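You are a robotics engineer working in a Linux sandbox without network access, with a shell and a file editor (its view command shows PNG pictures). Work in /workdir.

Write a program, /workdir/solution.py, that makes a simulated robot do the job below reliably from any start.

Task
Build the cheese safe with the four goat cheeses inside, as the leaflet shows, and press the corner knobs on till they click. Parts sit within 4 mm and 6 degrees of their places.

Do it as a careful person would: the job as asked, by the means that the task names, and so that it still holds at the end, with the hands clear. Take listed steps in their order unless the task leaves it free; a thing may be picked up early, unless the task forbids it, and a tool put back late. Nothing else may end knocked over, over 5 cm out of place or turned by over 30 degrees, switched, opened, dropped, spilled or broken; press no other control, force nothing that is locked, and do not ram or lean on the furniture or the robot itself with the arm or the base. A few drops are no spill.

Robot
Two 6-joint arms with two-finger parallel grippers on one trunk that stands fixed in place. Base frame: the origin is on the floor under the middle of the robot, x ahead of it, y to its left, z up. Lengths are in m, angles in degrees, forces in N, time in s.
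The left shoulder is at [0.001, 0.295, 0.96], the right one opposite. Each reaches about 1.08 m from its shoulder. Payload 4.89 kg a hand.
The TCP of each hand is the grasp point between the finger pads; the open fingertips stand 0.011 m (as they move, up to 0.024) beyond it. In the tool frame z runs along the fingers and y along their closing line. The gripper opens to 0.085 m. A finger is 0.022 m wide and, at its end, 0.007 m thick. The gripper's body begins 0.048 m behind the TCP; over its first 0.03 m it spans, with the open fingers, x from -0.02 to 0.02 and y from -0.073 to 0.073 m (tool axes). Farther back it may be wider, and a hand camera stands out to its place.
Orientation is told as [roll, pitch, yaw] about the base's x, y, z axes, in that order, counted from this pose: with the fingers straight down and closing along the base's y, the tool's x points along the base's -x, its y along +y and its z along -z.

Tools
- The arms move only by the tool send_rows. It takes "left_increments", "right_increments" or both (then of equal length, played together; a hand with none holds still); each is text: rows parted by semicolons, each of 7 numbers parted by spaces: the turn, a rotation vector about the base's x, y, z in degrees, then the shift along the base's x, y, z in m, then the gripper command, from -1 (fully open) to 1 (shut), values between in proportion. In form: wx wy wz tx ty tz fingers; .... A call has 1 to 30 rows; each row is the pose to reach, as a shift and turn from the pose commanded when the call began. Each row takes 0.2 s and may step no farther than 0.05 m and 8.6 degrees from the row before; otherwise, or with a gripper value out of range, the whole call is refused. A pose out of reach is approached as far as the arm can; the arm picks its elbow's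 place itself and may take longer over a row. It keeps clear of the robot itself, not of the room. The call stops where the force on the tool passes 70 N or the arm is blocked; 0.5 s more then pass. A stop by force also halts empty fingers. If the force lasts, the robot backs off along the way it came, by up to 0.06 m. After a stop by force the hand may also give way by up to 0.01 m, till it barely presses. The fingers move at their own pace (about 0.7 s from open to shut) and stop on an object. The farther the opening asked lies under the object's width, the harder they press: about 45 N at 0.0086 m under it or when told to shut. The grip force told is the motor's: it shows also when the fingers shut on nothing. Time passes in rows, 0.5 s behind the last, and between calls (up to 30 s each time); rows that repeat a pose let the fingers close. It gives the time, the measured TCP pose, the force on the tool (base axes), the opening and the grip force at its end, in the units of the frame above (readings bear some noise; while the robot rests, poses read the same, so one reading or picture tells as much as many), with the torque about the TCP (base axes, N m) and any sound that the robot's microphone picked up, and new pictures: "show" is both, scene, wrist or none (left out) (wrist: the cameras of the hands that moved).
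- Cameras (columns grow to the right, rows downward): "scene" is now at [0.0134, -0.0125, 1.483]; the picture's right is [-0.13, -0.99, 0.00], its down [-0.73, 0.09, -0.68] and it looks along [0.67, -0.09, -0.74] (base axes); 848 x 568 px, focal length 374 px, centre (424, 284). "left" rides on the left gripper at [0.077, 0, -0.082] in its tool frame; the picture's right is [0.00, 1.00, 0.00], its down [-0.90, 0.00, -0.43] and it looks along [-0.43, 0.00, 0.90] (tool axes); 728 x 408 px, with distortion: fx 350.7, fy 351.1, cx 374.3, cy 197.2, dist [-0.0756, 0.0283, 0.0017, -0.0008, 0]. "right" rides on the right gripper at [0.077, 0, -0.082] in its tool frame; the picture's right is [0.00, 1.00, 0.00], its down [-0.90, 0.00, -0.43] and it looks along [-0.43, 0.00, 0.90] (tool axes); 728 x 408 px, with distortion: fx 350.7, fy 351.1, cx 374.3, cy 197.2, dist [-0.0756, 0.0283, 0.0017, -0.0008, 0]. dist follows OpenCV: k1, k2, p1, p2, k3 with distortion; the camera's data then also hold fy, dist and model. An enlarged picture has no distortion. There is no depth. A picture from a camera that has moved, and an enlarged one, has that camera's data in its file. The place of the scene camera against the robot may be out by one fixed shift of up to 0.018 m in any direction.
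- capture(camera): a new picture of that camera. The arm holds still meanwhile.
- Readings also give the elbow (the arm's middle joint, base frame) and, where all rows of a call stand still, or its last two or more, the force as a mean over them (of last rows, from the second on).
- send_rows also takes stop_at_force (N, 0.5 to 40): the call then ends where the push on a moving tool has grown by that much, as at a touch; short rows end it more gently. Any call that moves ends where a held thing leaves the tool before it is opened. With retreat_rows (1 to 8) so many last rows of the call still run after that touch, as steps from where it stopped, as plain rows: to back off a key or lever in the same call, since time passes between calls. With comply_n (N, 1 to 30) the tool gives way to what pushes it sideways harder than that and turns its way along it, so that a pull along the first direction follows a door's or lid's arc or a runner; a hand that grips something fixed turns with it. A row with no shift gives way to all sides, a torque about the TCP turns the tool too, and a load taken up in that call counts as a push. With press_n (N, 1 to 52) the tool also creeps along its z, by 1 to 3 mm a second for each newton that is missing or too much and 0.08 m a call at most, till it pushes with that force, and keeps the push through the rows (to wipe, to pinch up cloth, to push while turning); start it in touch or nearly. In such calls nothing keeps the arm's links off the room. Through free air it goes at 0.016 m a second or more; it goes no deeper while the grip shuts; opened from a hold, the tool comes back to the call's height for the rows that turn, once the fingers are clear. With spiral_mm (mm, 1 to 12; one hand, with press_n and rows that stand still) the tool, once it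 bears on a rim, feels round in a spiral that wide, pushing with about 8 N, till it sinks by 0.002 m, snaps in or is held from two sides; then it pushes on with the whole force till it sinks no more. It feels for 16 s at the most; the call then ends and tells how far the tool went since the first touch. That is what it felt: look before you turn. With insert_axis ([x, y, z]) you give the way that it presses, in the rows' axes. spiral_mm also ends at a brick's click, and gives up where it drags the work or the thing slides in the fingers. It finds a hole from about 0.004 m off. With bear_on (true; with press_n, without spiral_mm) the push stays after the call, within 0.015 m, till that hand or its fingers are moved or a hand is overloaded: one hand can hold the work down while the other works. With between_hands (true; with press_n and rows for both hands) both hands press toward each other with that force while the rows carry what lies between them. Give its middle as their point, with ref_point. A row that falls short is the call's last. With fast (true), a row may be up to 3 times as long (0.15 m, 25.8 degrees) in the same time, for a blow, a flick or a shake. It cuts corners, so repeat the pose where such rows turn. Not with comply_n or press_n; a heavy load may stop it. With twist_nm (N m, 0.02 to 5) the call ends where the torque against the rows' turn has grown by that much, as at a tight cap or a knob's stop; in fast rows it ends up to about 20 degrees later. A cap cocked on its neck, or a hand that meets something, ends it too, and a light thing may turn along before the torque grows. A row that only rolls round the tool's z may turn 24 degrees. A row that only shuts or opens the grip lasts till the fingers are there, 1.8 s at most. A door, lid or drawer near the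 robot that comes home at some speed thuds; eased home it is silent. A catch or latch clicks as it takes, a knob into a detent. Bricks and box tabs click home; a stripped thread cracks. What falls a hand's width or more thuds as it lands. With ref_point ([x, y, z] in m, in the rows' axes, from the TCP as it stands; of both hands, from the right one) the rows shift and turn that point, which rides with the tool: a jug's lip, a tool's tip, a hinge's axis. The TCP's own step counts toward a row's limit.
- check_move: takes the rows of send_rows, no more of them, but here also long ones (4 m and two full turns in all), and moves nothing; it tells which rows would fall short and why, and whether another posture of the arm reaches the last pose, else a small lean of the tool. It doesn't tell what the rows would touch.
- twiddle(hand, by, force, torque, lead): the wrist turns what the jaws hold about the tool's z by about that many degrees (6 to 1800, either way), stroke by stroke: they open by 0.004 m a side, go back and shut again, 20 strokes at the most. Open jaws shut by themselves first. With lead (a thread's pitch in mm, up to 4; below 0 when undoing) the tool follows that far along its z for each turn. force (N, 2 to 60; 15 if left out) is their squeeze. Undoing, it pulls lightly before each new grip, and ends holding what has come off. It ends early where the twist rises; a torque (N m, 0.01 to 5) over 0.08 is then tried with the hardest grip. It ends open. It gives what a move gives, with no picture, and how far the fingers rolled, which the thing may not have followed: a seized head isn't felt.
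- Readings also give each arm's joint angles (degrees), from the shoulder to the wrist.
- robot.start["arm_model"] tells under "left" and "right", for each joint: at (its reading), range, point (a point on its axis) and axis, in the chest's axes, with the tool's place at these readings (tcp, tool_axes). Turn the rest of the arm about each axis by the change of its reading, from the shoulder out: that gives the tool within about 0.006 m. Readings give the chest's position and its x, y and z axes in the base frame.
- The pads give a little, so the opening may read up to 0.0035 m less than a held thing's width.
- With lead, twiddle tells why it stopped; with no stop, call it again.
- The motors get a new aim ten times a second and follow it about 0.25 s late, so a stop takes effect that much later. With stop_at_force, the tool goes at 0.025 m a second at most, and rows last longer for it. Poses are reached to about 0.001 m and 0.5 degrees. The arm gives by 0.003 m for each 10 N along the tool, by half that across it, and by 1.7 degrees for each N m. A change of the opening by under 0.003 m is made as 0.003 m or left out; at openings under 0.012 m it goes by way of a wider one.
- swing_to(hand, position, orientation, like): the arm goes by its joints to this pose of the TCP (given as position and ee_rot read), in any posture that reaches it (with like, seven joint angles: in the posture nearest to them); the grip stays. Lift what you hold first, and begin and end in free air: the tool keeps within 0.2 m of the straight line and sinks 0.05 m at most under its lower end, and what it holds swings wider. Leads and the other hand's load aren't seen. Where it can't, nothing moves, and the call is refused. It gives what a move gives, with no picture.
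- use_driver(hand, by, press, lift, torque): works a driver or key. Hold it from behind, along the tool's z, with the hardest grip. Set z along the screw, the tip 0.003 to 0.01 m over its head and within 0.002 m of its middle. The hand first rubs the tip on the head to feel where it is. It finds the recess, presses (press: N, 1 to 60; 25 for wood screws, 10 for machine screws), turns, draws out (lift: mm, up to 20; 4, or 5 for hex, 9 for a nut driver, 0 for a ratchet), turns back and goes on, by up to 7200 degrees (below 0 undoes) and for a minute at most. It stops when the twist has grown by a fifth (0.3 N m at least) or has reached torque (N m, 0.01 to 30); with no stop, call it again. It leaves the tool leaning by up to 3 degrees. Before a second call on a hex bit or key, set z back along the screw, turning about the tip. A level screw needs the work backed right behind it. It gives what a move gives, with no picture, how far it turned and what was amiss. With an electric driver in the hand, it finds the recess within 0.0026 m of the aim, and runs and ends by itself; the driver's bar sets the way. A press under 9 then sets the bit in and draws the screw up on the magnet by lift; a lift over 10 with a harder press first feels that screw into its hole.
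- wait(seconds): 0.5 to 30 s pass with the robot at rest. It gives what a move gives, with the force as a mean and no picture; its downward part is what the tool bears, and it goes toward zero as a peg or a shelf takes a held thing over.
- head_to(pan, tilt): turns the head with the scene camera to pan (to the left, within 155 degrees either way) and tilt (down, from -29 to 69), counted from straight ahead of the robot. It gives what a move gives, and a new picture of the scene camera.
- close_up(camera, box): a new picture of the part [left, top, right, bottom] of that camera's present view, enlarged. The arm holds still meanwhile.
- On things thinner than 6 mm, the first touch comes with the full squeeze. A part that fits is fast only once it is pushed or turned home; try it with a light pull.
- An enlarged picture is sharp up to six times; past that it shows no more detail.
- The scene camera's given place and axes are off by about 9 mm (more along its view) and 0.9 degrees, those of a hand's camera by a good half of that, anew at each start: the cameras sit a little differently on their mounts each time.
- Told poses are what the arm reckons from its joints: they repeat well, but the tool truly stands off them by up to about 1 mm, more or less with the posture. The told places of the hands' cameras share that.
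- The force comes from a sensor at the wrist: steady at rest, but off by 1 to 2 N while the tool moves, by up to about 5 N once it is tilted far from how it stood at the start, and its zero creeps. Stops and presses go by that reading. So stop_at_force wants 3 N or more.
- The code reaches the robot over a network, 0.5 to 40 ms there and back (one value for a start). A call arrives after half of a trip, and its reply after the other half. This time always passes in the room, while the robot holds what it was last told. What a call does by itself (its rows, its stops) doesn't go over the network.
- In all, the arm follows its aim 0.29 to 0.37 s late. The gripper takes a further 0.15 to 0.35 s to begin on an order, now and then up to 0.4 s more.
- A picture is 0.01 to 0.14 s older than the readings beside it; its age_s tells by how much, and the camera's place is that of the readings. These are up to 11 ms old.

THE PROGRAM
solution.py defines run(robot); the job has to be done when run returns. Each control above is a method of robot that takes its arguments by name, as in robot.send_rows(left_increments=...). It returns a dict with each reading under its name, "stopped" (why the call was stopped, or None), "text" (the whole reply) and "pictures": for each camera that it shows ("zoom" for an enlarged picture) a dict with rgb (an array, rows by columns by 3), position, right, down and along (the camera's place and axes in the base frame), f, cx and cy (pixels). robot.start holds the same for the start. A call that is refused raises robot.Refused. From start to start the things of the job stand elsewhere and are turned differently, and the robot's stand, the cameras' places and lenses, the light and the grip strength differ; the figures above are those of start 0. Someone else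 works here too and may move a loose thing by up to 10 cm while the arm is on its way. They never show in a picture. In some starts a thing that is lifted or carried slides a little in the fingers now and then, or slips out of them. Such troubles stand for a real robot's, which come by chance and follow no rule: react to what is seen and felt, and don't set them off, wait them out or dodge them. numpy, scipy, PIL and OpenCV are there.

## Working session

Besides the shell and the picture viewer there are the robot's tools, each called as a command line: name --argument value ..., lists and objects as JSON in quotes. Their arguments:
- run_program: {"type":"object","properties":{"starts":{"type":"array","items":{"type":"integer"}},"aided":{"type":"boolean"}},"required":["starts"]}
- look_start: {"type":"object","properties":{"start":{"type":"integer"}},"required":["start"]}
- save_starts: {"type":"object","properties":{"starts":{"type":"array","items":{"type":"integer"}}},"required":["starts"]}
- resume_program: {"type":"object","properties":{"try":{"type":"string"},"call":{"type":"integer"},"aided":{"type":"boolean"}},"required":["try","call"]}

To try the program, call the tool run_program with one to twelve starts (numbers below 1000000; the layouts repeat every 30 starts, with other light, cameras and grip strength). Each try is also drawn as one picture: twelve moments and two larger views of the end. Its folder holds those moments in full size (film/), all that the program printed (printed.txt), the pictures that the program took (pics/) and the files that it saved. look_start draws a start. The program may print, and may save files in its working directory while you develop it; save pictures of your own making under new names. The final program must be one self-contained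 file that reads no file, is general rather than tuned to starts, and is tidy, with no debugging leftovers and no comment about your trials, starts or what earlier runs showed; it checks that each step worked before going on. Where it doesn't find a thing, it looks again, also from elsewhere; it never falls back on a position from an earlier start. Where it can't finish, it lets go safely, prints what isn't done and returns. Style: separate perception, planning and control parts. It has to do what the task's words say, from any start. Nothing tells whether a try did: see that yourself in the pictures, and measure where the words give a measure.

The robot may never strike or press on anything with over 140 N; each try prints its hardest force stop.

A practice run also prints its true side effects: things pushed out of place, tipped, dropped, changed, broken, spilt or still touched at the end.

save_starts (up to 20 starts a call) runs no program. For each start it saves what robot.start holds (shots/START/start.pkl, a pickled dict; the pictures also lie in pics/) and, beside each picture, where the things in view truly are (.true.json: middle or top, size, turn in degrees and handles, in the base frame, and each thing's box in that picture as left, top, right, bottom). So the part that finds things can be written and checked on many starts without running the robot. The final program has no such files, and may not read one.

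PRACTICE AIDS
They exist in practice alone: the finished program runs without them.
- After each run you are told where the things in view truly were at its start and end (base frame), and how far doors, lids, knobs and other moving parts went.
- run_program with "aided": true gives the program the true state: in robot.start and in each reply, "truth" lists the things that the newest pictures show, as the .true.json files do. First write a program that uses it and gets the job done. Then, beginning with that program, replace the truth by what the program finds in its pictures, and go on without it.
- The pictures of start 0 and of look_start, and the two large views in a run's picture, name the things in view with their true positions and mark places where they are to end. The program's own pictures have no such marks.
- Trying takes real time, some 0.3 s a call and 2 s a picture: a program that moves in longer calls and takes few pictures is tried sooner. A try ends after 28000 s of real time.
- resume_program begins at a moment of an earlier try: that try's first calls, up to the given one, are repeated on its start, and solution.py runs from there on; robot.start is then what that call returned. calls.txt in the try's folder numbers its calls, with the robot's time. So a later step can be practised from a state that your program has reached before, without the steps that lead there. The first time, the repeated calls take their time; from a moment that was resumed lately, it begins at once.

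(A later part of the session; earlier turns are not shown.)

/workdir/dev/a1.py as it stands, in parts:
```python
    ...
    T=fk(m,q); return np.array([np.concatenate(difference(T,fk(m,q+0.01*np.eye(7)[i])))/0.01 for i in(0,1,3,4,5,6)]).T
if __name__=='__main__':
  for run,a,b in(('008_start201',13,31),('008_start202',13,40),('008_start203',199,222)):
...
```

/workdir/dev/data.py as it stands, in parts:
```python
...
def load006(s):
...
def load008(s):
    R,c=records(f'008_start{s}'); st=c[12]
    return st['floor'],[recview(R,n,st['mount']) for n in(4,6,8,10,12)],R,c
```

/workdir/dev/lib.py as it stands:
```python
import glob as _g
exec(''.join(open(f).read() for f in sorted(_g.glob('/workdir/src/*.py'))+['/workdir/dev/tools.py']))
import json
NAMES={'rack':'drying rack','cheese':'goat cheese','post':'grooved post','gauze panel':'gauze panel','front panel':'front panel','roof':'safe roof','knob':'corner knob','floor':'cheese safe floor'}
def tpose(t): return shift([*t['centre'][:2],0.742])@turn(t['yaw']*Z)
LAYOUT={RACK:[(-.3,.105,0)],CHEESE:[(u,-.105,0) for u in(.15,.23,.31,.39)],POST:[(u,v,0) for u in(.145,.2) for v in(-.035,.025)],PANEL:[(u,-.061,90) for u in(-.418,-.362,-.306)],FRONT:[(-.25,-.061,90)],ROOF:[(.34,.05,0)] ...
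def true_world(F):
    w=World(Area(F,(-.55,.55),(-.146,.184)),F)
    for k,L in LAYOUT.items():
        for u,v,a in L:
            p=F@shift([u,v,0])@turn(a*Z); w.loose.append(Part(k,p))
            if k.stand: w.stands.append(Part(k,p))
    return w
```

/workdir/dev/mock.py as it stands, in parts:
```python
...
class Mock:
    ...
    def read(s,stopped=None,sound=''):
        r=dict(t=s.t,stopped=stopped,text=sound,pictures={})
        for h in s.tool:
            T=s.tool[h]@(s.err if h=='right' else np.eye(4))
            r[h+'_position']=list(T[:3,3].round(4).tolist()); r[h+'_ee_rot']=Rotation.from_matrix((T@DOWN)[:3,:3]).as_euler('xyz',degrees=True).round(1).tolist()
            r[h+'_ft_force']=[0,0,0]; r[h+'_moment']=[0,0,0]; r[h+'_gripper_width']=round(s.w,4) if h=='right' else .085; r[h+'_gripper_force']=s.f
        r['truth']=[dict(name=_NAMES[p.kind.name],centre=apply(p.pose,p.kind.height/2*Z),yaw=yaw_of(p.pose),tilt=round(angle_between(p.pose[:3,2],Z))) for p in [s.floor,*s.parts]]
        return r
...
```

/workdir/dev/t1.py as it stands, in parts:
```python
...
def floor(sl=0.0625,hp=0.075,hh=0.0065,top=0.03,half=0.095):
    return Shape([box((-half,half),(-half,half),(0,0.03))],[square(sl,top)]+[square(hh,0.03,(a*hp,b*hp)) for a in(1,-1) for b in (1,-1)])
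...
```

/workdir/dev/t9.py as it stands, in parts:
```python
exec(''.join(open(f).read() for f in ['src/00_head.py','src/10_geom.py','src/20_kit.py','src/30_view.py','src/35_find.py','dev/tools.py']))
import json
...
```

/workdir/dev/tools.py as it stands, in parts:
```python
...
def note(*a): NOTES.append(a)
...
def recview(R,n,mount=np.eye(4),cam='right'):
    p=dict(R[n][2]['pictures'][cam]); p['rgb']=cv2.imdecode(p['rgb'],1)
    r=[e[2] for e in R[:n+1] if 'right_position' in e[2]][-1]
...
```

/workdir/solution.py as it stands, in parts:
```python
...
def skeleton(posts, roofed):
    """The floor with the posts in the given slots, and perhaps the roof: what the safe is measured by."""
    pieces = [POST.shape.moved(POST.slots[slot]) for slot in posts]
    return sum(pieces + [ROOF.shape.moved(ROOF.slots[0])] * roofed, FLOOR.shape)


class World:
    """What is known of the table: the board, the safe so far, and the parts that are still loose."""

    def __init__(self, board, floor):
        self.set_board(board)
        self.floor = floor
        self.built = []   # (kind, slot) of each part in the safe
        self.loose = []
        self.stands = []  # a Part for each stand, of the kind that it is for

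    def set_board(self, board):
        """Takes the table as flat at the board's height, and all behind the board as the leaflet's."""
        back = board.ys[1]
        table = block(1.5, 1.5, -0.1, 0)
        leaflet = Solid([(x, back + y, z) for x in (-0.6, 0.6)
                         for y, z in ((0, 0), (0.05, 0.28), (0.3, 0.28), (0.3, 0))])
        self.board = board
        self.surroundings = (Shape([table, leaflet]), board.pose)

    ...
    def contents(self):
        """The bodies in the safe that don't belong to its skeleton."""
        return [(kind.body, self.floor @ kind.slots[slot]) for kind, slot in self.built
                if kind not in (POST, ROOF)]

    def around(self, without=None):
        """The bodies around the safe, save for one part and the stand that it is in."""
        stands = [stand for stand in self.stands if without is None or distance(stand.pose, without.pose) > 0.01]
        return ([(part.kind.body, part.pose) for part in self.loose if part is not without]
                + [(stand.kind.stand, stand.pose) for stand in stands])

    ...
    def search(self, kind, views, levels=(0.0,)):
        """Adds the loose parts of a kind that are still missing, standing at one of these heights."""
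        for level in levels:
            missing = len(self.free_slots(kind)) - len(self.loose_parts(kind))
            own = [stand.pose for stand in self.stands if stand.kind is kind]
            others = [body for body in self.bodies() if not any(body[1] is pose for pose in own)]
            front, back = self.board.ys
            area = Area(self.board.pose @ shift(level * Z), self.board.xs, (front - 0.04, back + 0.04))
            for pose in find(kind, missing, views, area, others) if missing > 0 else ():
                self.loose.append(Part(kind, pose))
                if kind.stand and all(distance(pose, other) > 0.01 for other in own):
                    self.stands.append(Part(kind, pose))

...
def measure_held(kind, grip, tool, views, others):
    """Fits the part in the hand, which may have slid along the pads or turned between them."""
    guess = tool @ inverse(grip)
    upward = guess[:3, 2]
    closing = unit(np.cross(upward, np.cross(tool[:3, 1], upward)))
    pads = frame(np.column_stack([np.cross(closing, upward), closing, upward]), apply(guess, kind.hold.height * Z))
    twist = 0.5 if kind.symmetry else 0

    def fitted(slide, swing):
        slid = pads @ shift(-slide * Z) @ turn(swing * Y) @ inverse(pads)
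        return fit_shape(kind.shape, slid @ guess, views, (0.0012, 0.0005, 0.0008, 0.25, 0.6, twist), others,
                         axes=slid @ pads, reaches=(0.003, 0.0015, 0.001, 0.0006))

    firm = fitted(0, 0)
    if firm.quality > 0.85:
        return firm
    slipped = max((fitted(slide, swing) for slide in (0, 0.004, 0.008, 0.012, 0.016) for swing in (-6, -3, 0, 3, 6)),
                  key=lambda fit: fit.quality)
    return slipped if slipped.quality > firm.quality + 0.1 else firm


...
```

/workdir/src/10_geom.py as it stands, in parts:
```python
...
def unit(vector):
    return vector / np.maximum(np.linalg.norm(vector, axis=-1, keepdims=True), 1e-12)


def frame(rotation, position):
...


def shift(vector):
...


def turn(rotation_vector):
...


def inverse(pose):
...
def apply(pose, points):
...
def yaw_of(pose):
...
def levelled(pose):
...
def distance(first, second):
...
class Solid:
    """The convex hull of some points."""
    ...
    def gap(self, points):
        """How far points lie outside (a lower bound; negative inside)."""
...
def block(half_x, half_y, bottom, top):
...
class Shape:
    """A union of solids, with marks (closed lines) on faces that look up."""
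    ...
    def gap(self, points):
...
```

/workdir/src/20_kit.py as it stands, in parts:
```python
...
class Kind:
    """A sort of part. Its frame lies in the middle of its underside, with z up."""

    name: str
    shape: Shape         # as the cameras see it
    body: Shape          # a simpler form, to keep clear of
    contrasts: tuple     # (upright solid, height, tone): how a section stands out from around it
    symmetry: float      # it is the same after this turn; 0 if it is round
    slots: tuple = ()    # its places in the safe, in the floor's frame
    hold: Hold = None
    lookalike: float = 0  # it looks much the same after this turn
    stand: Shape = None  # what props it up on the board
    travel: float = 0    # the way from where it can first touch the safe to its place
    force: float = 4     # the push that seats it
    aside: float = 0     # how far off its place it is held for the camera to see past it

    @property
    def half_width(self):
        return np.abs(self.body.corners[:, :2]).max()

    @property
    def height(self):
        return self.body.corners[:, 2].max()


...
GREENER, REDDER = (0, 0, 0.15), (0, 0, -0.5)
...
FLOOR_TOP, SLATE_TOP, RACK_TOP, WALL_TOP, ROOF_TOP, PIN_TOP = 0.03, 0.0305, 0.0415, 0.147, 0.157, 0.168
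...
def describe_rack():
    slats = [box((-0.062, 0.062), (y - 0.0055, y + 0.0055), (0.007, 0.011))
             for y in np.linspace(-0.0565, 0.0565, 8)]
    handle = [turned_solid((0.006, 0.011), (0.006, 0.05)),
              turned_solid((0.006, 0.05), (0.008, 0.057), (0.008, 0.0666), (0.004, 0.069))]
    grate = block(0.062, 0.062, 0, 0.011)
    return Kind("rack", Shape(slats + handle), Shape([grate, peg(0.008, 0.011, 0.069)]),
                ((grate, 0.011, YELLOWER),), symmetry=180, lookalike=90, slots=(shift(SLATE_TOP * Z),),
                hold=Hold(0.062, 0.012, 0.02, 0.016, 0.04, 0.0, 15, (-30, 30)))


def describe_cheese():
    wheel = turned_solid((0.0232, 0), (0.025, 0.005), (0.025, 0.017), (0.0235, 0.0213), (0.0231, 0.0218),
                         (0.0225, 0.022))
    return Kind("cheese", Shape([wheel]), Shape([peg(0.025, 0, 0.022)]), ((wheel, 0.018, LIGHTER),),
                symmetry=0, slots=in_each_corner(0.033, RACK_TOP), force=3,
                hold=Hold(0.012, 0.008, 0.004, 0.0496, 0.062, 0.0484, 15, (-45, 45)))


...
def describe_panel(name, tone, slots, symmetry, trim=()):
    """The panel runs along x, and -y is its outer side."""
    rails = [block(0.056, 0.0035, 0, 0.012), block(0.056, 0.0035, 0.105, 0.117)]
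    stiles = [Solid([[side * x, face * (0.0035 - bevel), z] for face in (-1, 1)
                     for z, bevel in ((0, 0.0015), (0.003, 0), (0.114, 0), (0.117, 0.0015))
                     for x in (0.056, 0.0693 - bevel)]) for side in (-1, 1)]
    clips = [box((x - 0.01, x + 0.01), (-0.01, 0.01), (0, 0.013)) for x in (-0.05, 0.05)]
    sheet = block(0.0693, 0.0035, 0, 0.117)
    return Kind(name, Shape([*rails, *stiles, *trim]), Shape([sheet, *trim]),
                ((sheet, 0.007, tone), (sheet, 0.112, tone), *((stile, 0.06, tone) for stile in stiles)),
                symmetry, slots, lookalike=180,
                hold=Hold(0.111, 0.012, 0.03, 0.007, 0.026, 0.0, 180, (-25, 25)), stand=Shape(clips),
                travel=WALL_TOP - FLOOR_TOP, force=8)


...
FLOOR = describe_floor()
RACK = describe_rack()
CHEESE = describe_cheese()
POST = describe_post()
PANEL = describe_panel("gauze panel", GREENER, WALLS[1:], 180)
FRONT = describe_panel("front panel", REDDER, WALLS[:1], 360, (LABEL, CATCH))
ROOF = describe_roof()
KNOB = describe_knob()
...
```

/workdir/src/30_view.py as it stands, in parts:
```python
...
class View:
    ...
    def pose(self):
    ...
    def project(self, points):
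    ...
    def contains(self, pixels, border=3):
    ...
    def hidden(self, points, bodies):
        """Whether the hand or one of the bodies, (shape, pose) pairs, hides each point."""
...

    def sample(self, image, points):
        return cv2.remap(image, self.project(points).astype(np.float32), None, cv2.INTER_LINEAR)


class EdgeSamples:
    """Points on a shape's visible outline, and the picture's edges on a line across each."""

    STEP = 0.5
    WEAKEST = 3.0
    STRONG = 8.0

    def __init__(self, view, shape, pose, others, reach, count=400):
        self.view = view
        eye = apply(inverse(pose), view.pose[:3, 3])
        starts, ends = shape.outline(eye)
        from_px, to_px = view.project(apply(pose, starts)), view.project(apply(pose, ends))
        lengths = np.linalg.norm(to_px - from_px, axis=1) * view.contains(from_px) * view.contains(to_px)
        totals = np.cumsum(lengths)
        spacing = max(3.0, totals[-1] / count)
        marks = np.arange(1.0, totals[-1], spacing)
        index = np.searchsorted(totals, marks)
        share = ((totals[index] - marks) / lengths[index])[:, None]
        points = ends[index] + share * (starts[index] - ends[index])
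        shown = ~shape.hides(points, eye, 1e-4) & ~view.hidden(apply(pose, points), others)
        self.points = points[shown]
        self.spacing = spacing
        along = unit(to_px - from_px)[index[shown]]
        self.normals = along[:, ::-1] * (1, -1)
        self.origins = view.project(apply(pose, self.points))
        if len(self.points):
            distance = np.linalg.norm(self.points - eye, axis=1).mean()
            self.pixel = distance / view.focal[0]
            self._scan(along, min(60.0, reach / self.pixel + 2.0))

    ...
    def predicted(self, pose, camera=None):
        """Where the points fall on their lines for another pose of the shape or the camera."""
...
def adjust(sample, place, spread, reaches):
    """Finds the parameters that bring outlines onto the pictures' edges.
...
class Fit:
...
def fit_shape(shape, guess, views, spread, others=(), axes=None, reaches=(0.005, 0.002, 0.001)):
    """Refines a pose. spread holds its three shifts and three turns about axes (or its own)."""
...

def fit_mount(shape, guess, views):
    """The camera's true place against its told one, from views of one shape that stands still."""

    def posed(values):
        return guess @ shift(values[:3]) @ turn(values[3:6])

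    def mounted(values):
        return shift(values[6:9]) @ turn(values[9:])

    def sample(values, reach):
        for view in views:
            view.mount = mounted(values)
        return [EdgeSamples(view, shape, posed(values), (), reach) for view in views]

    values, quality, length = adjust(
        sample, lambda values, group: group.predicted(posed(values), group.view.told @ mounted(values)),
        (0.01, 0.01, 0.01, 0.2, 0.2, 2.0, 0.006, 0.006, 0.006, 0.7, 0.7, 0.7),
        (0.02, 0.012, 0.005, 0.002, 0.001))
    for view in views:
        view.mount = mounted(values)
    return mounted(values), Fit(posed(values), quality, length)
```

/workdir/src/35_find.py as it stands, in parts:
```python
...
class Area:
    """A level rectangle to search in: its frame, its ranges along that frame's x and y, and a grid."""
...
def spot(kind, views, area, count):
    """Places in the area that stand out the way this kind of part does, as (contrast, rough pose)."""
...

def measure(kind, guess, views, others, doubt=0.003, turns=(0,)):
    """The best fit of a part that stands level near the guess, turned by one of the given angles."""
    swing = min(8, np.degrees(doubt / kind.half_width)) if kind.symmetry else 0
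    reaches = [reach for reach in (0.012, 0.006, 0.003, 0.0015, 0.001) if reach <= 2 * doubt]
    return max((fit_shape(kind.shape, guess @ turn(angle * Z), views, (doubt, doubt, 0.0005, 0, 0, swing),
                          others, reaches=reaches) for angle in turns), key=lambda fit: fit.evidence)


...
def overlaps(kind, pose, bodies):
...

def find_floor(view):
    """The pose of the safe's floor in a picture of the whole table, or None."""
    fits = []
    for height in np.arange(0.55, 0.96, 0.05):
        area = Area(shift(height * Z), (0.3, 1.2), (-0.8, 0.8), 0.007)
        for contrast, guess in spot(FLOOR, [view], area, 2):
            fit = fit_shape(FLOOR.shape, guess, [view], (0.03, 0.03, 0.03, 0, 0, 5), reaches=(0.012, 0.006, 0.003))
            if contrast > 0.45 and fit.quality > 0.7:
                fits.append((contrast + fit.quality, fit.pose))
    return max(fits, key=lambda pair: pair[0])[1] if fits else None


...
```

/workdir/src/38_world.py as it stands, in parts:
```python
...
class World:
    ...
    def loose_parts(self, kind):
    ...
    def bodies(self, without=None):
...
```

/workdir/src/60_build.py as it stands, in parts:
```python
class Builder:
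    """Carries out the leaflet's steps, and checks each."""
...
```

View /workdir/view/a.png

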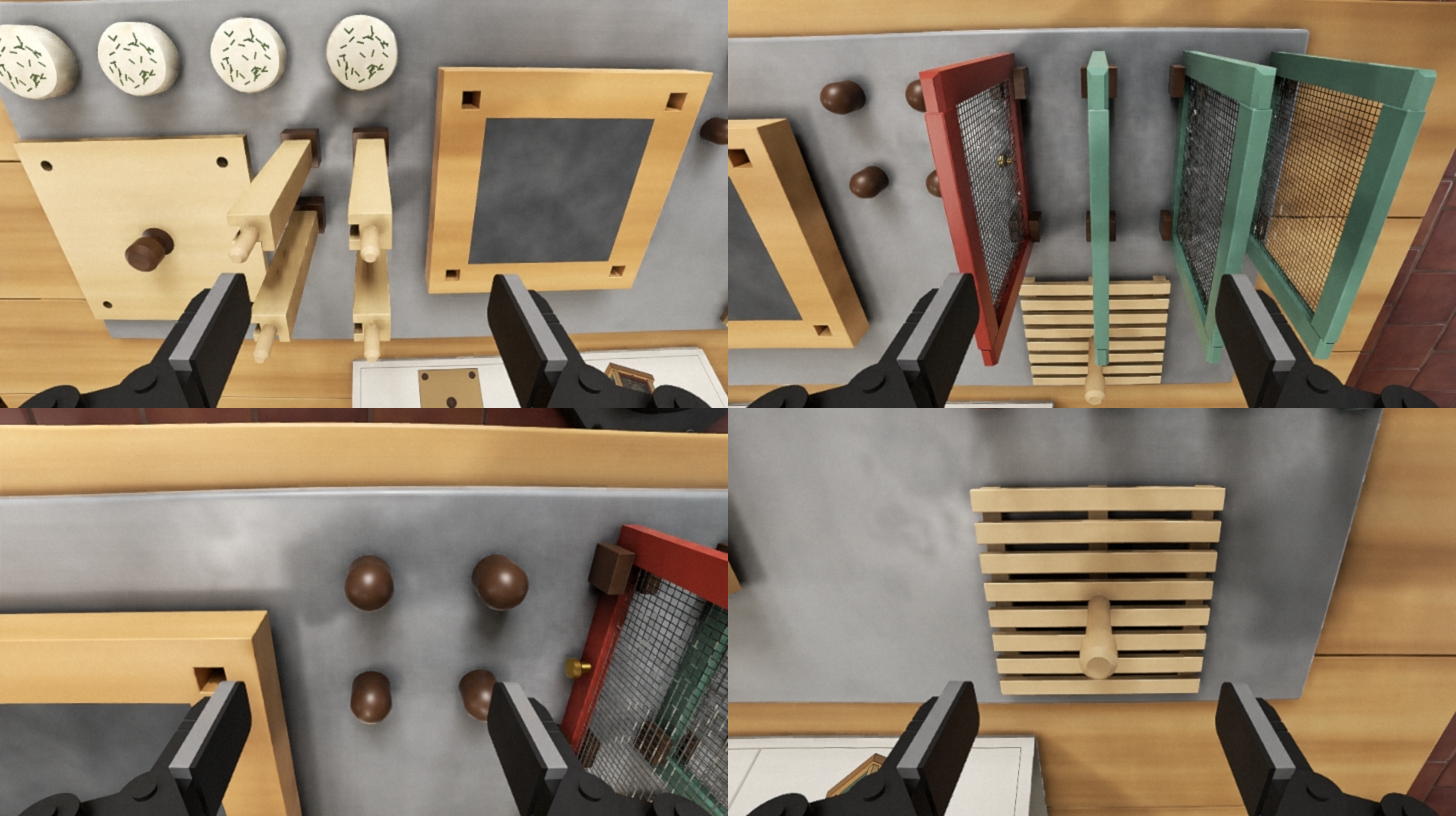

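```bash
cd /workdir; cat > dev/t13.py <<'E'
exec(open('/workdir/dev/data.py').read())
sets={}
for s in range(101,107): F,vs,near=load006(s); sets[s]=(F,vs,near)
for s in (201,202,203): F,vs,R,c=load008(s); sets[s]=(F,vs,{})
# near tests: (kind, view, true pose, others)
tests=[]
for s,(F,vs,near) in sets.items():
    w=true_world(F)
    for n,k in (('post',POST),('pan',PANEL),('knob',KNOB),('rack',RACK),('ch1',CHEESE),('ch3',CHEESE)):
        if n in near:
            v=near[n]; ps=sorted(w.loose_parts(k),key=lambda p:np.linalg.norm((p.pose-v.tool)[:2,3]))
            for p in ps[:2 if k is POST else 1]: tests.append((k,s,v,p.pose,w.bodies(p)))
st=c[12]; w=true_world(st['floor'])
for n,k in ((14,RACK),(36,CHEESE),(104,POST),(125,POST),(148,POST),(171,POST),(200,PANEL)):
    v=recview(R,n,st['mount']); p=min(w.loose_parts(k),key=lambda p:np.linalg.norm((p.pose-v.tool@shift(0.08*Z))[:2,3])); tests.append((k,203,v,p.pose,w.bodies(p))); w.loose.remove(p)
rng=np.random.default_rng(0)
for W,S in ((1.5,6),(2.5,8),(3.2,8),(4,10),(5,12),(6.5,15)):
    EdgeSamples.WEAKEST,EdgeSamples.STRONG=W,S; out={}
    rng=np.random.default_rng(0)
    for k,s,v,P,oth in tests:
        f=measure(k,P,[v],oth,0.002); o=out.setdefault(k.name,dict(true=[],alt=[],absent=[]))
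        o['true'].append(f.quality)
        if k is POST: o['alt'].append(f.quality-max(measure(k,f.pose@turn(a*Z),[v],oth,0.001).quality for a in(90,180,270)))
        if k is PANEL: o['alt'].append(f.quality-max(measure(k,f.pose@shift(a*X),[v],oth,0.001).quality for a in(-.013,.013)))
        for i in range(6):
            a=rng.uniform(0,6.28); g=measure(k,P@shift(rng.uniform(.015,.04)*np.array([np.cos(a),np.sin(a),0])),[v],oth,0.003)
            if g.length>40 and distance(g.pose,P)>.008 and not overlaps(k,g.pose,oth): o['absent'].append(g.quality)
    print('W',W)
    for k,o in out.items(): print('  %-12s true min %.2f mean %.2f'%(k,min(o['true']),np.mean(o['true'])),'| absent max %.2f mean %.2f'%(max(o['absent']+[0]),np.mean(o['absent'] or [0])),'| alt margin',np.sort(o['alt']).round(2)[:8])
E
time python dev/t13.py
```

```text
W 1.5
  post         true min 0.79 mean 0.92 | absent max 0.77 mean 0.54 | alt margin [-0.02  0.03  0.04  0.05  0.06  0.06  0.06  0.06]
  gauze panel  true min 0.85 mean 0.93 | absent max 0.89 mean 0.57 | alt margin [0.02 0.09 0.1  0.11 0.14 0.15 0.15]
  knob         true min 0.90 mean 0.94 | absent max 0.70 mean 0.57 | alt margin []
  rack         true min 0.86 mean 0.90 | absent max 0.83 mean 0.68 | alt margin []
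  cheese       true min 0.84 mean 0.92 | absent max 0.61 mean 0.47 | alt margin []
W 2.5
  post         true min 0.77 mean 0.91 | absent max 0.63 mean 0.39 | alt margin [0.03 0.03 0.05 0.06 0.06 0.06 0.07 0.08]
  gauze panel  true min 0.84 mean 0.93 | absent max 0.86 mean 0.43 | alt margin [0.05 0.1  0.13 0.13 0.16 0.19 0.19]
  knob         true min 0.90 mean 0.94 | absent max 0.56 mean 0.32 | alt margin []
  rack         true min 0.86 mean 0.90 | absent max 0.80 mean 0.57 | alt margin []
  cheese       true min 0.84 mean 0.92 | absent max 0.50 mean 0.32 | alt margin []
W 3.2
  post         true min 0.77 mean 0.91 | absent max 0.56 mean 0.34 | alt margin [0.03 0.05 0.05 0.06 0.08 0.08 0.08 0.09]
  gauze panel  true min 0.84 mean 0.92 | absent max 0.84 mean 0.40 | alt margin [0.04 0.09 0.13 0.14 0.16 0.19 0.19]
  knob         true min 0.90 mean 0.94 | absent max 0.41 mean 0.22 | alt margin []
  rack         true min 0.86 mean 0.90 | absent max 0.79 mean 0.53 | alt margin []
  cheese       true min 0.84 mean 0.92 | absent max 0.46 mean 0.27 | alt margin []
W 4
  post         true min 0.77 mean 0.90 | absent max 0.55 mean 0.31 | alt margin [0.06 0.06 0.06 0.06 0.08 0.09 0.09 0.1 ]
  gauze panel  true min 0.83 mean 0.92 | absent max 0.84 mean 0.38 | alt margin [0.03 0.09 0.13 0.15 0.17 0.18 0.2 ]
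  knob         true min 0.90 mean 0.94 | absent max 0.36 mean 0.16 | alt margin []
  rack         true min 0.86 mean 0.90 | absent max 0.78 mean 0.52 | alt margin []
  cheese       true min 0.84 mean 0.92 | absent max 0.40 mean 0.23 | alt margin []
W 5
  post         true min 0.74 mean 0.89 | absent max 0.54 mean 0.28 | alt margin [0.06 0.07 0.07 0.08 0.08 0.09 0.09 0.1 ]
  gauze panel  true min 0.82 mean 0.91 | absent max 0.84 mean 0.37 | alt margin [0.01 0.09 0.13 0.15 0.18 0.19 0.19]
  knob         true min 0.90 mean 0.94 | absent max 0.32 mean 0.13 | alt margin []
  rack         true min 0.86 mean 0.89 | absent max 0.78 mean 0.52 | alt margin []
  cheese       true min 0.84 mean 0.93 | absent max 0.39 mean 0.20 | alt margin []
W 6.5
  post         true min 0.71 mean 0.88 | absent max 0.55 mean 0.27 | alt margin [0.07 0.08 0.08 0.08 0.09 0.1  0.11 0.11]
  gauze panel  true min 0.82 mean 0.90 | absent max 0.84 mean 0.36 | alt margin [0.03 0.09 0.14 0.15 0.16 0.16 0.18]
  knob         true min 0.89 mean 0.94 | absent max 0.26 mean 0.11 | alt margin []
  rack         true min 0.86 mean 0.89 | absent max 0.77 mean 0.51 | alt margin []
  cheese       true min 0.84 mean 0.92 | absent max 0.39 mean 0.17 | alt margin []
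real	1m3.815s
user	1m2.468s
sys	0m0.672s
```

```bash
cd /workdir; python - <<'E'
s=open('src/30_view.py').read()
s=s.replace("    WEAKEST = 3.0\n    STRONG = 8.0\n","    WEAKEST, STRONG = 5.0, 12.0\n")
s=s.replace('''        self.view = view
        eye = apply(inverse(pose), view.pose[:3, 3])
''','''        self.view, self.pose = view, pose
        eye = apply(inverse(pose), view.pose[:3, 3])
''')
s=s.replace('''def fit_mount(shape, guess, views):''','''def align(view, sights):
    """Takes out a view's own small turn, by known things: (shape, pose, the bodies around it)."""
    values = adjust(
        lambda values, reach: [EdgeSamples(view, *sight, reach, count=100) for sight in sights],
        lambda values, group: group.predicted(group.pose, view.pose @ turn(values)), (0.25, 0.25, 0.25),
        (0.002,))[0]
    view.mount = view.mount @ turn(values)


def fit_mount(shape, guess, views):''')
s=s.replace('''    def sample(self, image, points):
        return cv2.remap(image, self.project(points).astype(np.float32), None, cv2.INTER_LINEAR)
''','''    def sample(self, image, points):
        return cv2.remap(image, self.project(points).astype(np.float32), None, cv2.INTER_LINEAR)

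    def tones_at(self, points, bodies):
        """The tones of those points that the picture shows."""
        shown = self.contains(self.project(points)) & ~self.hidden(points, bodies)
        return self.sample(self.tones, points[None])[0, shown]
''')
open('src/30_view.py','w').write(s)

s=open('src/20_kit.py').read()
s=s.replace('''    lookalike: float = 0  # it looks much the same after this turn
''','''    lookalike: float = 0  # it looks much the same after this turn
    echoes: tuple = ()   # and after these shifts
''')
s=s.replace('''symmetry=180, lookalike=90, slots=(shift(SLATE_TOP * Z),),
''','''symmetry=180, lookalike=90, slots=(shift(SLATE_TOP * Z),),
                echoes=(0.016 * Y, -0.016 * Y),
''')
s=s.replace('''    sheet = block(0.0693, 0.0035, 0, 0.117)
    return Kind(name, Shape([*rails, *stiles, *trim]), Shape([sheet, *trim]),''','''    joints = [np.array([(x, -0.003, 0.117), (x, 0.003, 0.117)]) for x in (-0.056, 0.056)]
    sheet = block(0.0693, 0.0035, 0, 0.117)
    return Kind(name, Shape([*rails, *stiles, *trim], joints), Shape([sheet, *trim]),''')
s=s.replace("symmetry, slots, lookalike=180,","symmetry, slots, lookalike=180, echoes=(0.013 * X, -0.013 * X),")
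s=s.replace("0.0496, 0.062, 0.0484, 15","0.0496, 0.062, 0.048, 15")
open('src/20_kit.py','w').write(s)

s=open('src/35_find.py').read()
a=s.index('def measure(kind'); b=s.index('def find_floor')
s=s[:a]+'''def measure(kind, guess, views, others, doubt):
    """The fit of a part that stands level, about that far from the guess."""
    swing = min(8, np.degrees(doubt / kind.half_width)) if kind.symmetry else 0
    reaches = [reach for reach in (0.012, 0.006, 0.003, 0.0015, 0.001) if reach <= 2 * doubt]
    return fit_shape(kind.shape, guess, views, (doubt, doubt, 0.0005, 0, 0, swing), others, reaches=reaches)


def best_of(fits):
    return max(fits, key=lambda fit: fit.evidence)


def label_evidence(pose, views, others):
    """Above 0 if the views show the front panel's label where this pose has it, below 0 if they show none."""
    label, rail = (apply(pose, [(side * x, -0.004, z) for side in (-1, 1) for x in xs for z in (0.1095, 0.1125)])
                   for xs in (np.linspace(0.002, 0.028, 7), np.linspace(0.037, 0.053, 5)))
    total = 0.0
    for view in views:
        frontal = unit(label.mean(axis=0) - view.pose[:3, 3]) @ pose[:3, 1]
        tones = [view.tones_at(points, others) for points in (label, rail)]
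        if frontal > 0.25 and min(map(len, tones)) > 6:
            paler = np.median(tones[0][:, 2]) - np.median(tones[1][:, 2])
            total += frontal * (np.clip(paler / -REDDER[2], 0, 1) - 0.5)
    return total


def measure_surely(kind, guess, views, others):
    """Measures a part, and tries the shifts and turns after which it looks much the same."""
    fit = measure(kind, guess, views, others, 0.002)
    fit = best_of([fit, *(measure(kind, fit.pose @ shift(echo), views, others, 0.002) for echo in kind.echoes)])
    turns = np.arange(kind.lookalike, kind.symmetry, kind.lookalike) if kind.lookalike else ()
    fits = [fit, *(measure(kind, fit.pose @ turn(angle * Z), views, others, 0.001) for angle in turns)]
    note("facings", kind.name, [round(fit.evidence) for fit in fits], kind is FRONT and [round(label_evidence(fit.pose, views, others), 2) for fit in fits])
    return max(fits, key=lambda fit: label_evidence(fit.pose, views, others)) if kind is FRONT else best_of(fits)


def overlaps(kind, pose, bodies):
    points = apply(pose, kind.body.skin)
    return any(shape.gap(apply(inverse(other), points)).min() < -0.0025 for shape, other in bodies)


def find(kind, count, views, area, others):
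    """The fits of up to count parts of a kind in the area, where the other bodies stand already."""
    others, fits = list(others), []
    turns = (-30, 0, 30) if kind.symmetry and kind.half_width < 0.03 else (0,)
    candidates = [(contrast, best_of(measure(kind, guess @ turn(angle * Z), views, others, 0.004) for angle in turns))
                  for contrast, guess in spot(kind, views, area, 8 + 4 * count)
                  if not overlaps(kind, guess, others) or kind.half_width > 0.03]
    while len(fits) < count:
        candidates = [(contrast, measure(kind, fit.pose, views, others, 0.002))
                      for contrast, fit in candidates if fit.quality > 0.3 and not overlaps(kind, fit.pose, others)]
        candidates = [(contrast, fit) for contrast, fit in candidates if fit.length > 40 and fit.quality > 0.45]
        if not candidates:
            break
        contrast, fit = max(candidates, key=lambda candidate: candidate[0] + candidate[1].quality)
        fit = measure_surely(kind, fit.pose, views, others)
        note("found", kind.name, contrast, fit.quality, fit.length)
        if not fit.convincing:
            break
        fits.append(fit)
        others.append((kind.body, fit.pose))
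    return fits


'''+s[b:]
open('src/35_find.py','w').write(s)
E
cat > src/38_world.py <<'E'
@dataclass(eq=False)
class Part:
    kind: Kind
    pose: np.ndarray


@functools.lru_cache(maxsize=None)
def skeleton(posts, roofed):
    """The floor with the posts in the given slots, and perhaps the roof: what the safe is measured by."""
    pieces = [POST.shape.moved(POST.slots[slot]) for slot in posts]
    return sum(pieces + [ROOF.shape.moved(ROOF.slots[0])] * roofed, FLOOR.shape)


class World:
    """What is known of the table: the board, the safe so far, and the parts that are still loose."""

    BOARD_THICKNESS = 0.004
    STRAY = 0.12  # how far around its last place a thing is looked for

    def __init__(self, board, floor):
        self.set_board(board)
        self.floor = floor
        self.built = []   # (kind, slot) of each part in the safe
        self.loose = []
        self.stands = []  # a Part for each stand, of the kind that it is for

    def set_board(self, board):
        """Takes the table as flat at the board's height, and all behind the board as the leaflet's."""
        back = board.ys[1]
        table = block(1.5, 1.5, -0.1, 0)
        leaflet = Solid([(x, back + y, z) for x in (-0.6, 0.6)
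                         for y, z in ((0, 0), (0.05, 0.28), (0.3, 0.28), (0.3, 0))])
        self.board = board
        self.surroundings = (Shape([table, leaflet]), board.pose)

    def free_slots(self, kind):
        return [slot for slot in range(len(kind.slots)) if (kind, slot) not in self.built]

    def loose_parts(self, kind):
        return [part for part in self.loose if part.kind is kind]

    def missing(self, kind):
        return len(self.free_slots(kind)) - len(self.loose_parts(kind))

    def in_safe(self, pose):
        return np.abs(apply(inverse(self.floor), pose[:3, 3])[:2]).max() < FLOOR.half_width

    def levels(self):
        """The heights over the board of the tops that a stray part may stand on."""
        tops = [ROOF_TOP - WALL_TOP, RACK_TOP] if self.free_slots(ROOF) else [ROOF_TOP]
        return (0.0, -self.BOARD_THICKNESS, FLOOR_TOP, *tops)

    def skeleton(self):
        return skeleton(tuple(sorted(slot for kind, slot in self.built if kind is POST)), (ROOF, 0) in self.built)

    def contents(self):
        """The bodies in the safe that don't belong to its skeleton."""
        return [(kind.body, self.floor @ kind.slots[slot]) for kind, slot in self.built
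                if kind not in (POST, ROOF)]

    def around(self, without=None):
        """The bodies around the safe, save for one part and the stand that it is in."""
        stands = [stand for stand in self.stands if without is None or distance(stand.pose, without.pose) > 0.02]
        return ([(part.kind.body, part.pose) for part in self.loose if part is not without]
                + [(stand.kind.stand, stand.pose) for stand in stands])

    def bodies(self, without=None):
        """All bodies on the board, save for a loose part or a (kind, slot) in the safe."""
        built = [(kind.body, self.floor @ kind.slots[slot]) for kind, slot in self.built if (kind, slot) != without]
        return [(FLOOR.body, self.floor), *built, *self.around(without if isinstance(without, Part) else None)]

    def align(self, views):
        sights = [(self.skeleton(), self.floor, [*self.contents(), *self.around()]),
                  *((part.kind.shape, part.pose, self.bodies(part)) for part in self.loose)]
        for view in views:
            align(view, sights)

    def find(self, kind, count, views, area, without=None):
        own = [stand.pose for stand in self.stands if stand.kind is kind]
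        others = [body for body in self.bodies(without) if not any(body[1] is pose for pose in own)]
        return find(kind, count, views, area, others)

    def search(self, kind, views, levels=(0.0,)):
        """Adds the loose parts of a kind that are still missing, standing at one of these heights."""
        front, back = self.board.ys
        for level in levels:
            area = Area(self.board.pose @ shift(level * Z), self.board.xs, (front - 0.04, back + 0.06))
            for fit in self.find(kind, self.missing(kind), views, area) if self.missing(kind) else ():
                self.loose.append(Part(kind, fit.pose))
                if kind.stand and all(distance(fit.pose, stand.pose) > 0.02 for stand in self.stands):
                    self.stands.append(Part(kind, fit.pose))

    def measure_loose(self, part, views):
        """Fits a loose part anew, also round about in case it was moved. If it is gone, it counts as missing."""
        fit = measure_surely(part.kind, part.pose, views, self.bodies(part))
        if fit.quality < 0.8:
            area = Area(part.pose, (-self.STRAY, self.STRAY), (-self.STRAY, self.STRAY))
            found = self.find(part.kind, 1, views, area, part)
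            fit = max([fit, *found], key=lambda fit: fit.quality)
        if fit.convincing:
            part.pose = fit.pose
        else:
            self.loose.remove(part)
        return fit

    def measure_placed(self, kind, slot, seat, views):
        """Fits a part that has been put into the safe."""
        spread = (0.002, 0.002, 0.002, 0.5, 0.5, 2 * bool(kind.symmetry))
        return fit_shape(kind.shape, self.floor @ seat, views, spread, self.bodies((kind, slot)),
                         reaches=(0.004, 0.002, 0.001))

    def measure_safe(self, views, held=()):
        """Fits the safe, also round about in case it was moved.

        The pose's slight tilt is the wrist's, and holds for these views alone.
        """

        def fitted(guess, doubt, reaches):
            moved = guess @ inverse(self.floor)
            others = [*((shape, moved @ pose) for shape, pose in self.contents()), *self.around(), *held]
            return fit_shape(self.skeleton(), guess, views, (doubt, doubt, 0.0007, 0.25, 0.25, 250 * doubt), others,
                             reaches=reaches)

        fit = fitted(self.floor, 0.002, (0.004, 0.002, 0.001))
        if fit.quality < 0.7:
            kind, level = (FLOOR, 0) if self.free_slots(ROOF) else (ROOF, WALL_TOP)
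            area = Area(self.floor @ shift(level * Z), (-self.STRAY, self.STRAY), (-self.STRAY, self.STRAY))
            for _, pose in spot(kind, views, area, 5):
                quarter = 90 * (yaw_of(inverse(self.floor) @ pose) > 45)
                found = fitted(pose @ shift(-level * Z) @ turn(-quarter * Z), 0.006, (0.012, 0.006, 0.003, 0.001))
                if found.length > 300 and found.quality > max(fit.quality + 0.1, 0.7):
                    fit = found
        if fit.convincing:
            self.floor = levelled(fit.pose)
            self.floor[2, 3] = self.board.pose[2, 3]
        return fit


def measure_held(kind, grip, tool, views, others):
    """Fits the part in the hand, which may have slid along the pads or turned between them."""
    guess = tool @ inverse(grip)
    upward = guess[:3, 2]
    closing = unit(np.cross(upward, np.cross(tool[:3, 1], upward)))
    pads = frame(np.column_stack([np.cross(closing, upward), closing, upward]), apply(guess, kind.hold.height * Z))
    twist = 0.5 if kind.symmetry else 0

    def fitted(along, down, swing):
        slid = pads @ shift((along, 0, -down)) @ turn(swing * Y) @ inverse(pads)
        return fit_shape(kind.shape, slid @ guess, views, (0.0012, 0.0005, 0.0008, 0.25, 0.6, twist), others,
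                         axes=slid @ pads, reaches=(0.003, 0.0015, 0.001, 0.0006))

    firm = fitted(0, 0, 0)
    if firm.quality > 0.87:
        return firm
    starts = [*itertools.product((0,), (0, 0.004, 0.008, 0.012), (-6, -3, 0, 3, 6)),
              *itertools.product((-0.013, -0.008, -0.004, 0.004, 0.008, 0.013), (0, 0.005), (0,))]
    slipped = max((fitted(*start) for start in starts), key=lambda fit: fit.quality)
    return slipped if slipped.quality > firm.quality + 0.06 else firm


E
cat > dev/t14.py <<'E'
exec(open('/workdir/dev/data.py').read())
def report(w,F):
    tw=true_world(F)
    for k in Builder.SEARCH_ORDER:
        out=[]
        for p in w.loose_parts(k):
            t=min(tw.loose_parts(k),key=lambda t:distance(t.pose,p.pose)); a=yaw_of(inverse(t.pose)@p.pose); a=(a+k.symmetry/2)%k.symmetry-k.symmetry/2 if k.symmetry else 0
            f=measure(k,p.pose,V,w.bodies(p),0.001)
            out.append('%s[%.2f %.0fmm %.0f]'%('!!' if distance(t.pose,p.pose)>0.004 or abs(a)>4 else '',f.quality,1000*distance(t.pose,p.pose),a))
        print('  %-6s'%k.name[:6],*out,'MISSING'*w.missing(k), [n[3] for n in NOTES if n[0]=='facings' and n[1]==k.name and n[3]] or '')
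if __name__=='__main__':
  for s in [201,202,203,*range(101,107)]:
    F,V=(load006(s) if s<200 else load008(s))[:2]
    NOTES.clear(); t0=time.time()
    w=World(Area(F,(-.55,.55),(-.146,.184)),F); w.align(V)
    for k in (ROOF,RACK,CHEESE,FRONT,PANEL): w.search(k,V)
    w.align(V)
    for k in (POST,KNOB): w.search(k,V)
    print(s,'%.1fs'%(time.time()-t0)); report(w,F)
E
python dev/t14.py
```

```text
201 17.0s
  front  [0.77 1mm -0]  [[0.0, 0.0]]
  gauze  [0.89 1mm 0] [0.87 0mm 0] [0.84 1mm -0]  
  roof   [0.90 1mm 0]  
  rack   [0.76 0mm -0]  
  cheese [0.97 1mm 0] [0.94 0mm 0] [0.94 0mm 0] [0.89 0mm 0]  
  post   [0.83 1mm 1] [0.83 1mm 0] [0.86 1mm 0] [0.85 1mm -0]  
  knob   [0.98 1mm 0] [1.00 1mm 0] [0.94 1mm 0] [0.99 1mm 0]  
202 16.3s
  front  [0.78 1mm -0]  [[0.0, 0.0]]
  gauze  [0.87 1mm 0] [0.86 1mm -0] [0.75 0mm -0]  
  roof   [0.86 1mm -0]  
  rack   [0.75 1mm -0]  
  cheese [0.92 1mm 0] [0.91 0mm 0] [0.87 0mm 0] [0.88 0mm 0]  
  post   [0.82 1mm 1] [0.86 1mm 1] [0.83 1mm -1] MISSING 
  knob   [1.00 1mm 0] [0.96 1mm 0] [1.00 1mm 0] [0.98 1mm 0]  
203 16.1s
  front  [0.76 2mm -0]  [[0.0, 0.0]]
  gauze  [0.87 1mm -0] [0.88 1mm 0] [0.83 1mm -0]  
  roof   [0.89 1mm -0]  
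  rack   [0.77 2mm -0]  
  cheese [0.94 1mm 0] [0.95 1mm 0] [0.95 1mm 0] [0.96 0mm 0]  
  post   [0.77 1mm 1] [0.82 1mm -0] [0.80 1mm -0] [0.80 1mm -1]  
  knob   [0.99 1mm 0] [0.95 2mm 0] [1.00 2mm 0] [0.90 2mm 0]  
101 11.2s
  front  [0.75 1mm -0]  [[np.float64(0.36), 0.0]]
  gauze  [0.92 1mm -0] [0.86 1mm -0] [0.77 1mm -0]  
  roof   [0.91 1mm 0]  
  rack   [0.80 1mm -0]  
  cheese [0.98 0mm 0] [0.94 1mm 0] [0.96 1mm 0] [0.94 1mm 0]  
  post   [0.87 1mm -1] [0.87 1mm -1] [0.87 1mm 1] [0.75 1mm -1]  
  knob   [1.00 1mm 0] [0.98 1mm 0] [0.98 1mm 0] [1.00 1mm 0]  
102 11.8s
  front  [0.76 1mm -0]  [[0.0, 0.0]]
  gauze  [0.94 2mm -0] [0.87 2mm 0] [0.81 2mm 0]  
  roof   [0.91 0mm -0]  
  rack   [0.78 0mm 0]  
  cheese [0.94 0mm 0] [0.94 1mm 0] [0.90 1mm 0] [0.93 1mm 0]  
  post   [0.95 1mm -0] [0.90 1mm -0] [0.93 1mm 1] [0.92 1mm -0]  
  knob   [1.00 1mm 0] [0.96 1mm 0] [0.98 1mm 0] [0.96 1mm 0]  
103 11.0s
  front  [0.72 1mm -0]  [[np.float64(0.35), 0.0]]
  gauze  [0.88 0mm -0] [0.87 1mm -0] [0.79 0mm -0]  
  roof   [0.80 0mm 0]  
  rack   [0.79 1mm -0]  
  cheese [0.97 0mm 0] [0.96 0mm 0] [0.97 1mm 0] [0.94 1mm 0]  
  post   [0.84 1mm -1] [0.87 1mm -1] MISSINGMISSING 
  knob   MISSINGMISSINGMISSINGMISSING 
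104 11.8s
  front  [0.76 2mm -0]  [[0.0, 0.0]]
  gauze  [0.91 2mm -0] [0.83 1mm -0] [0.75 1mm -0]  
  roof   [0.92 1mm 0]  
  rack   [0.79 1mm -0]  
  cheese [0.89 0mm 0] [0.89 1mm 0] [0.81 1mm 0] [0.88 1mm 0]  
  post   [0.93 1mm -0] [0.92 1mm 1] [0.85 1mm -1] [0.93 1mm -1]  
  knob   [1.00 1mm 0] [1.00 1mm 0] [0.96 1mm 0] [0.98 1mm 0]  
105 10.5s
  front  [0.73 1mm -0]  [[np.float64(0.36), 0.0]]
  gauze  [0.88 1mm -0] [0.85 1mm -0] [0.72 1mm -0]  
  roof   [0.89 0mm -0]  
  rack   [0.79 1mm -0]  
  cheese [0.97 0mm 0] [0.93 1mm 0] [0.91 1mm 0] [0.90 1mm 0]  
  post   [0.83 1mm -1] [0.80 1mm -1] [0.81 1mm -2] [0.72 1mm -1]  
  knob   [0.98 1mm 0] [0.96 1mm 0] [0.94 1mm 0] [0.96 1mm 0]  
106 11.4s
  front  [0.75 1mm -0]  [[0.0, 0.0]]
  gauze  [0.89 1mm 0] [0.85 1mm -0] [0.72 2mm -0]  
  roof   [0.92 1mm 0]  
  rack   [0.76 1mm -0]  
  cheese [0.94 0mm 0] [0.92 1mm 0] [0.89 0mm 0] [0.94 1mm 0]  
  post   [0.93 1mm -0] [0.91 1mm 1] [0.85 1mm -0] [0.87 1mm -1]  
  knob   [1.00 1mm 0] [1.00 1mm 0] [1.00 1mm 0] [0.98 1mm 0]  
```

```bash
cd /workdir; cat > dev/a7.py <<'E'
exec(open('/workdir/dev/data.py').read())
F,V=load008(202)[:2]
F2,V2=load006(103)[:2]
sheet([v.rgb.astype(np.uint8) for v in V+V2],2,'view/a.png')
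E
python dev/a7.py
```

```text
(no output)
```

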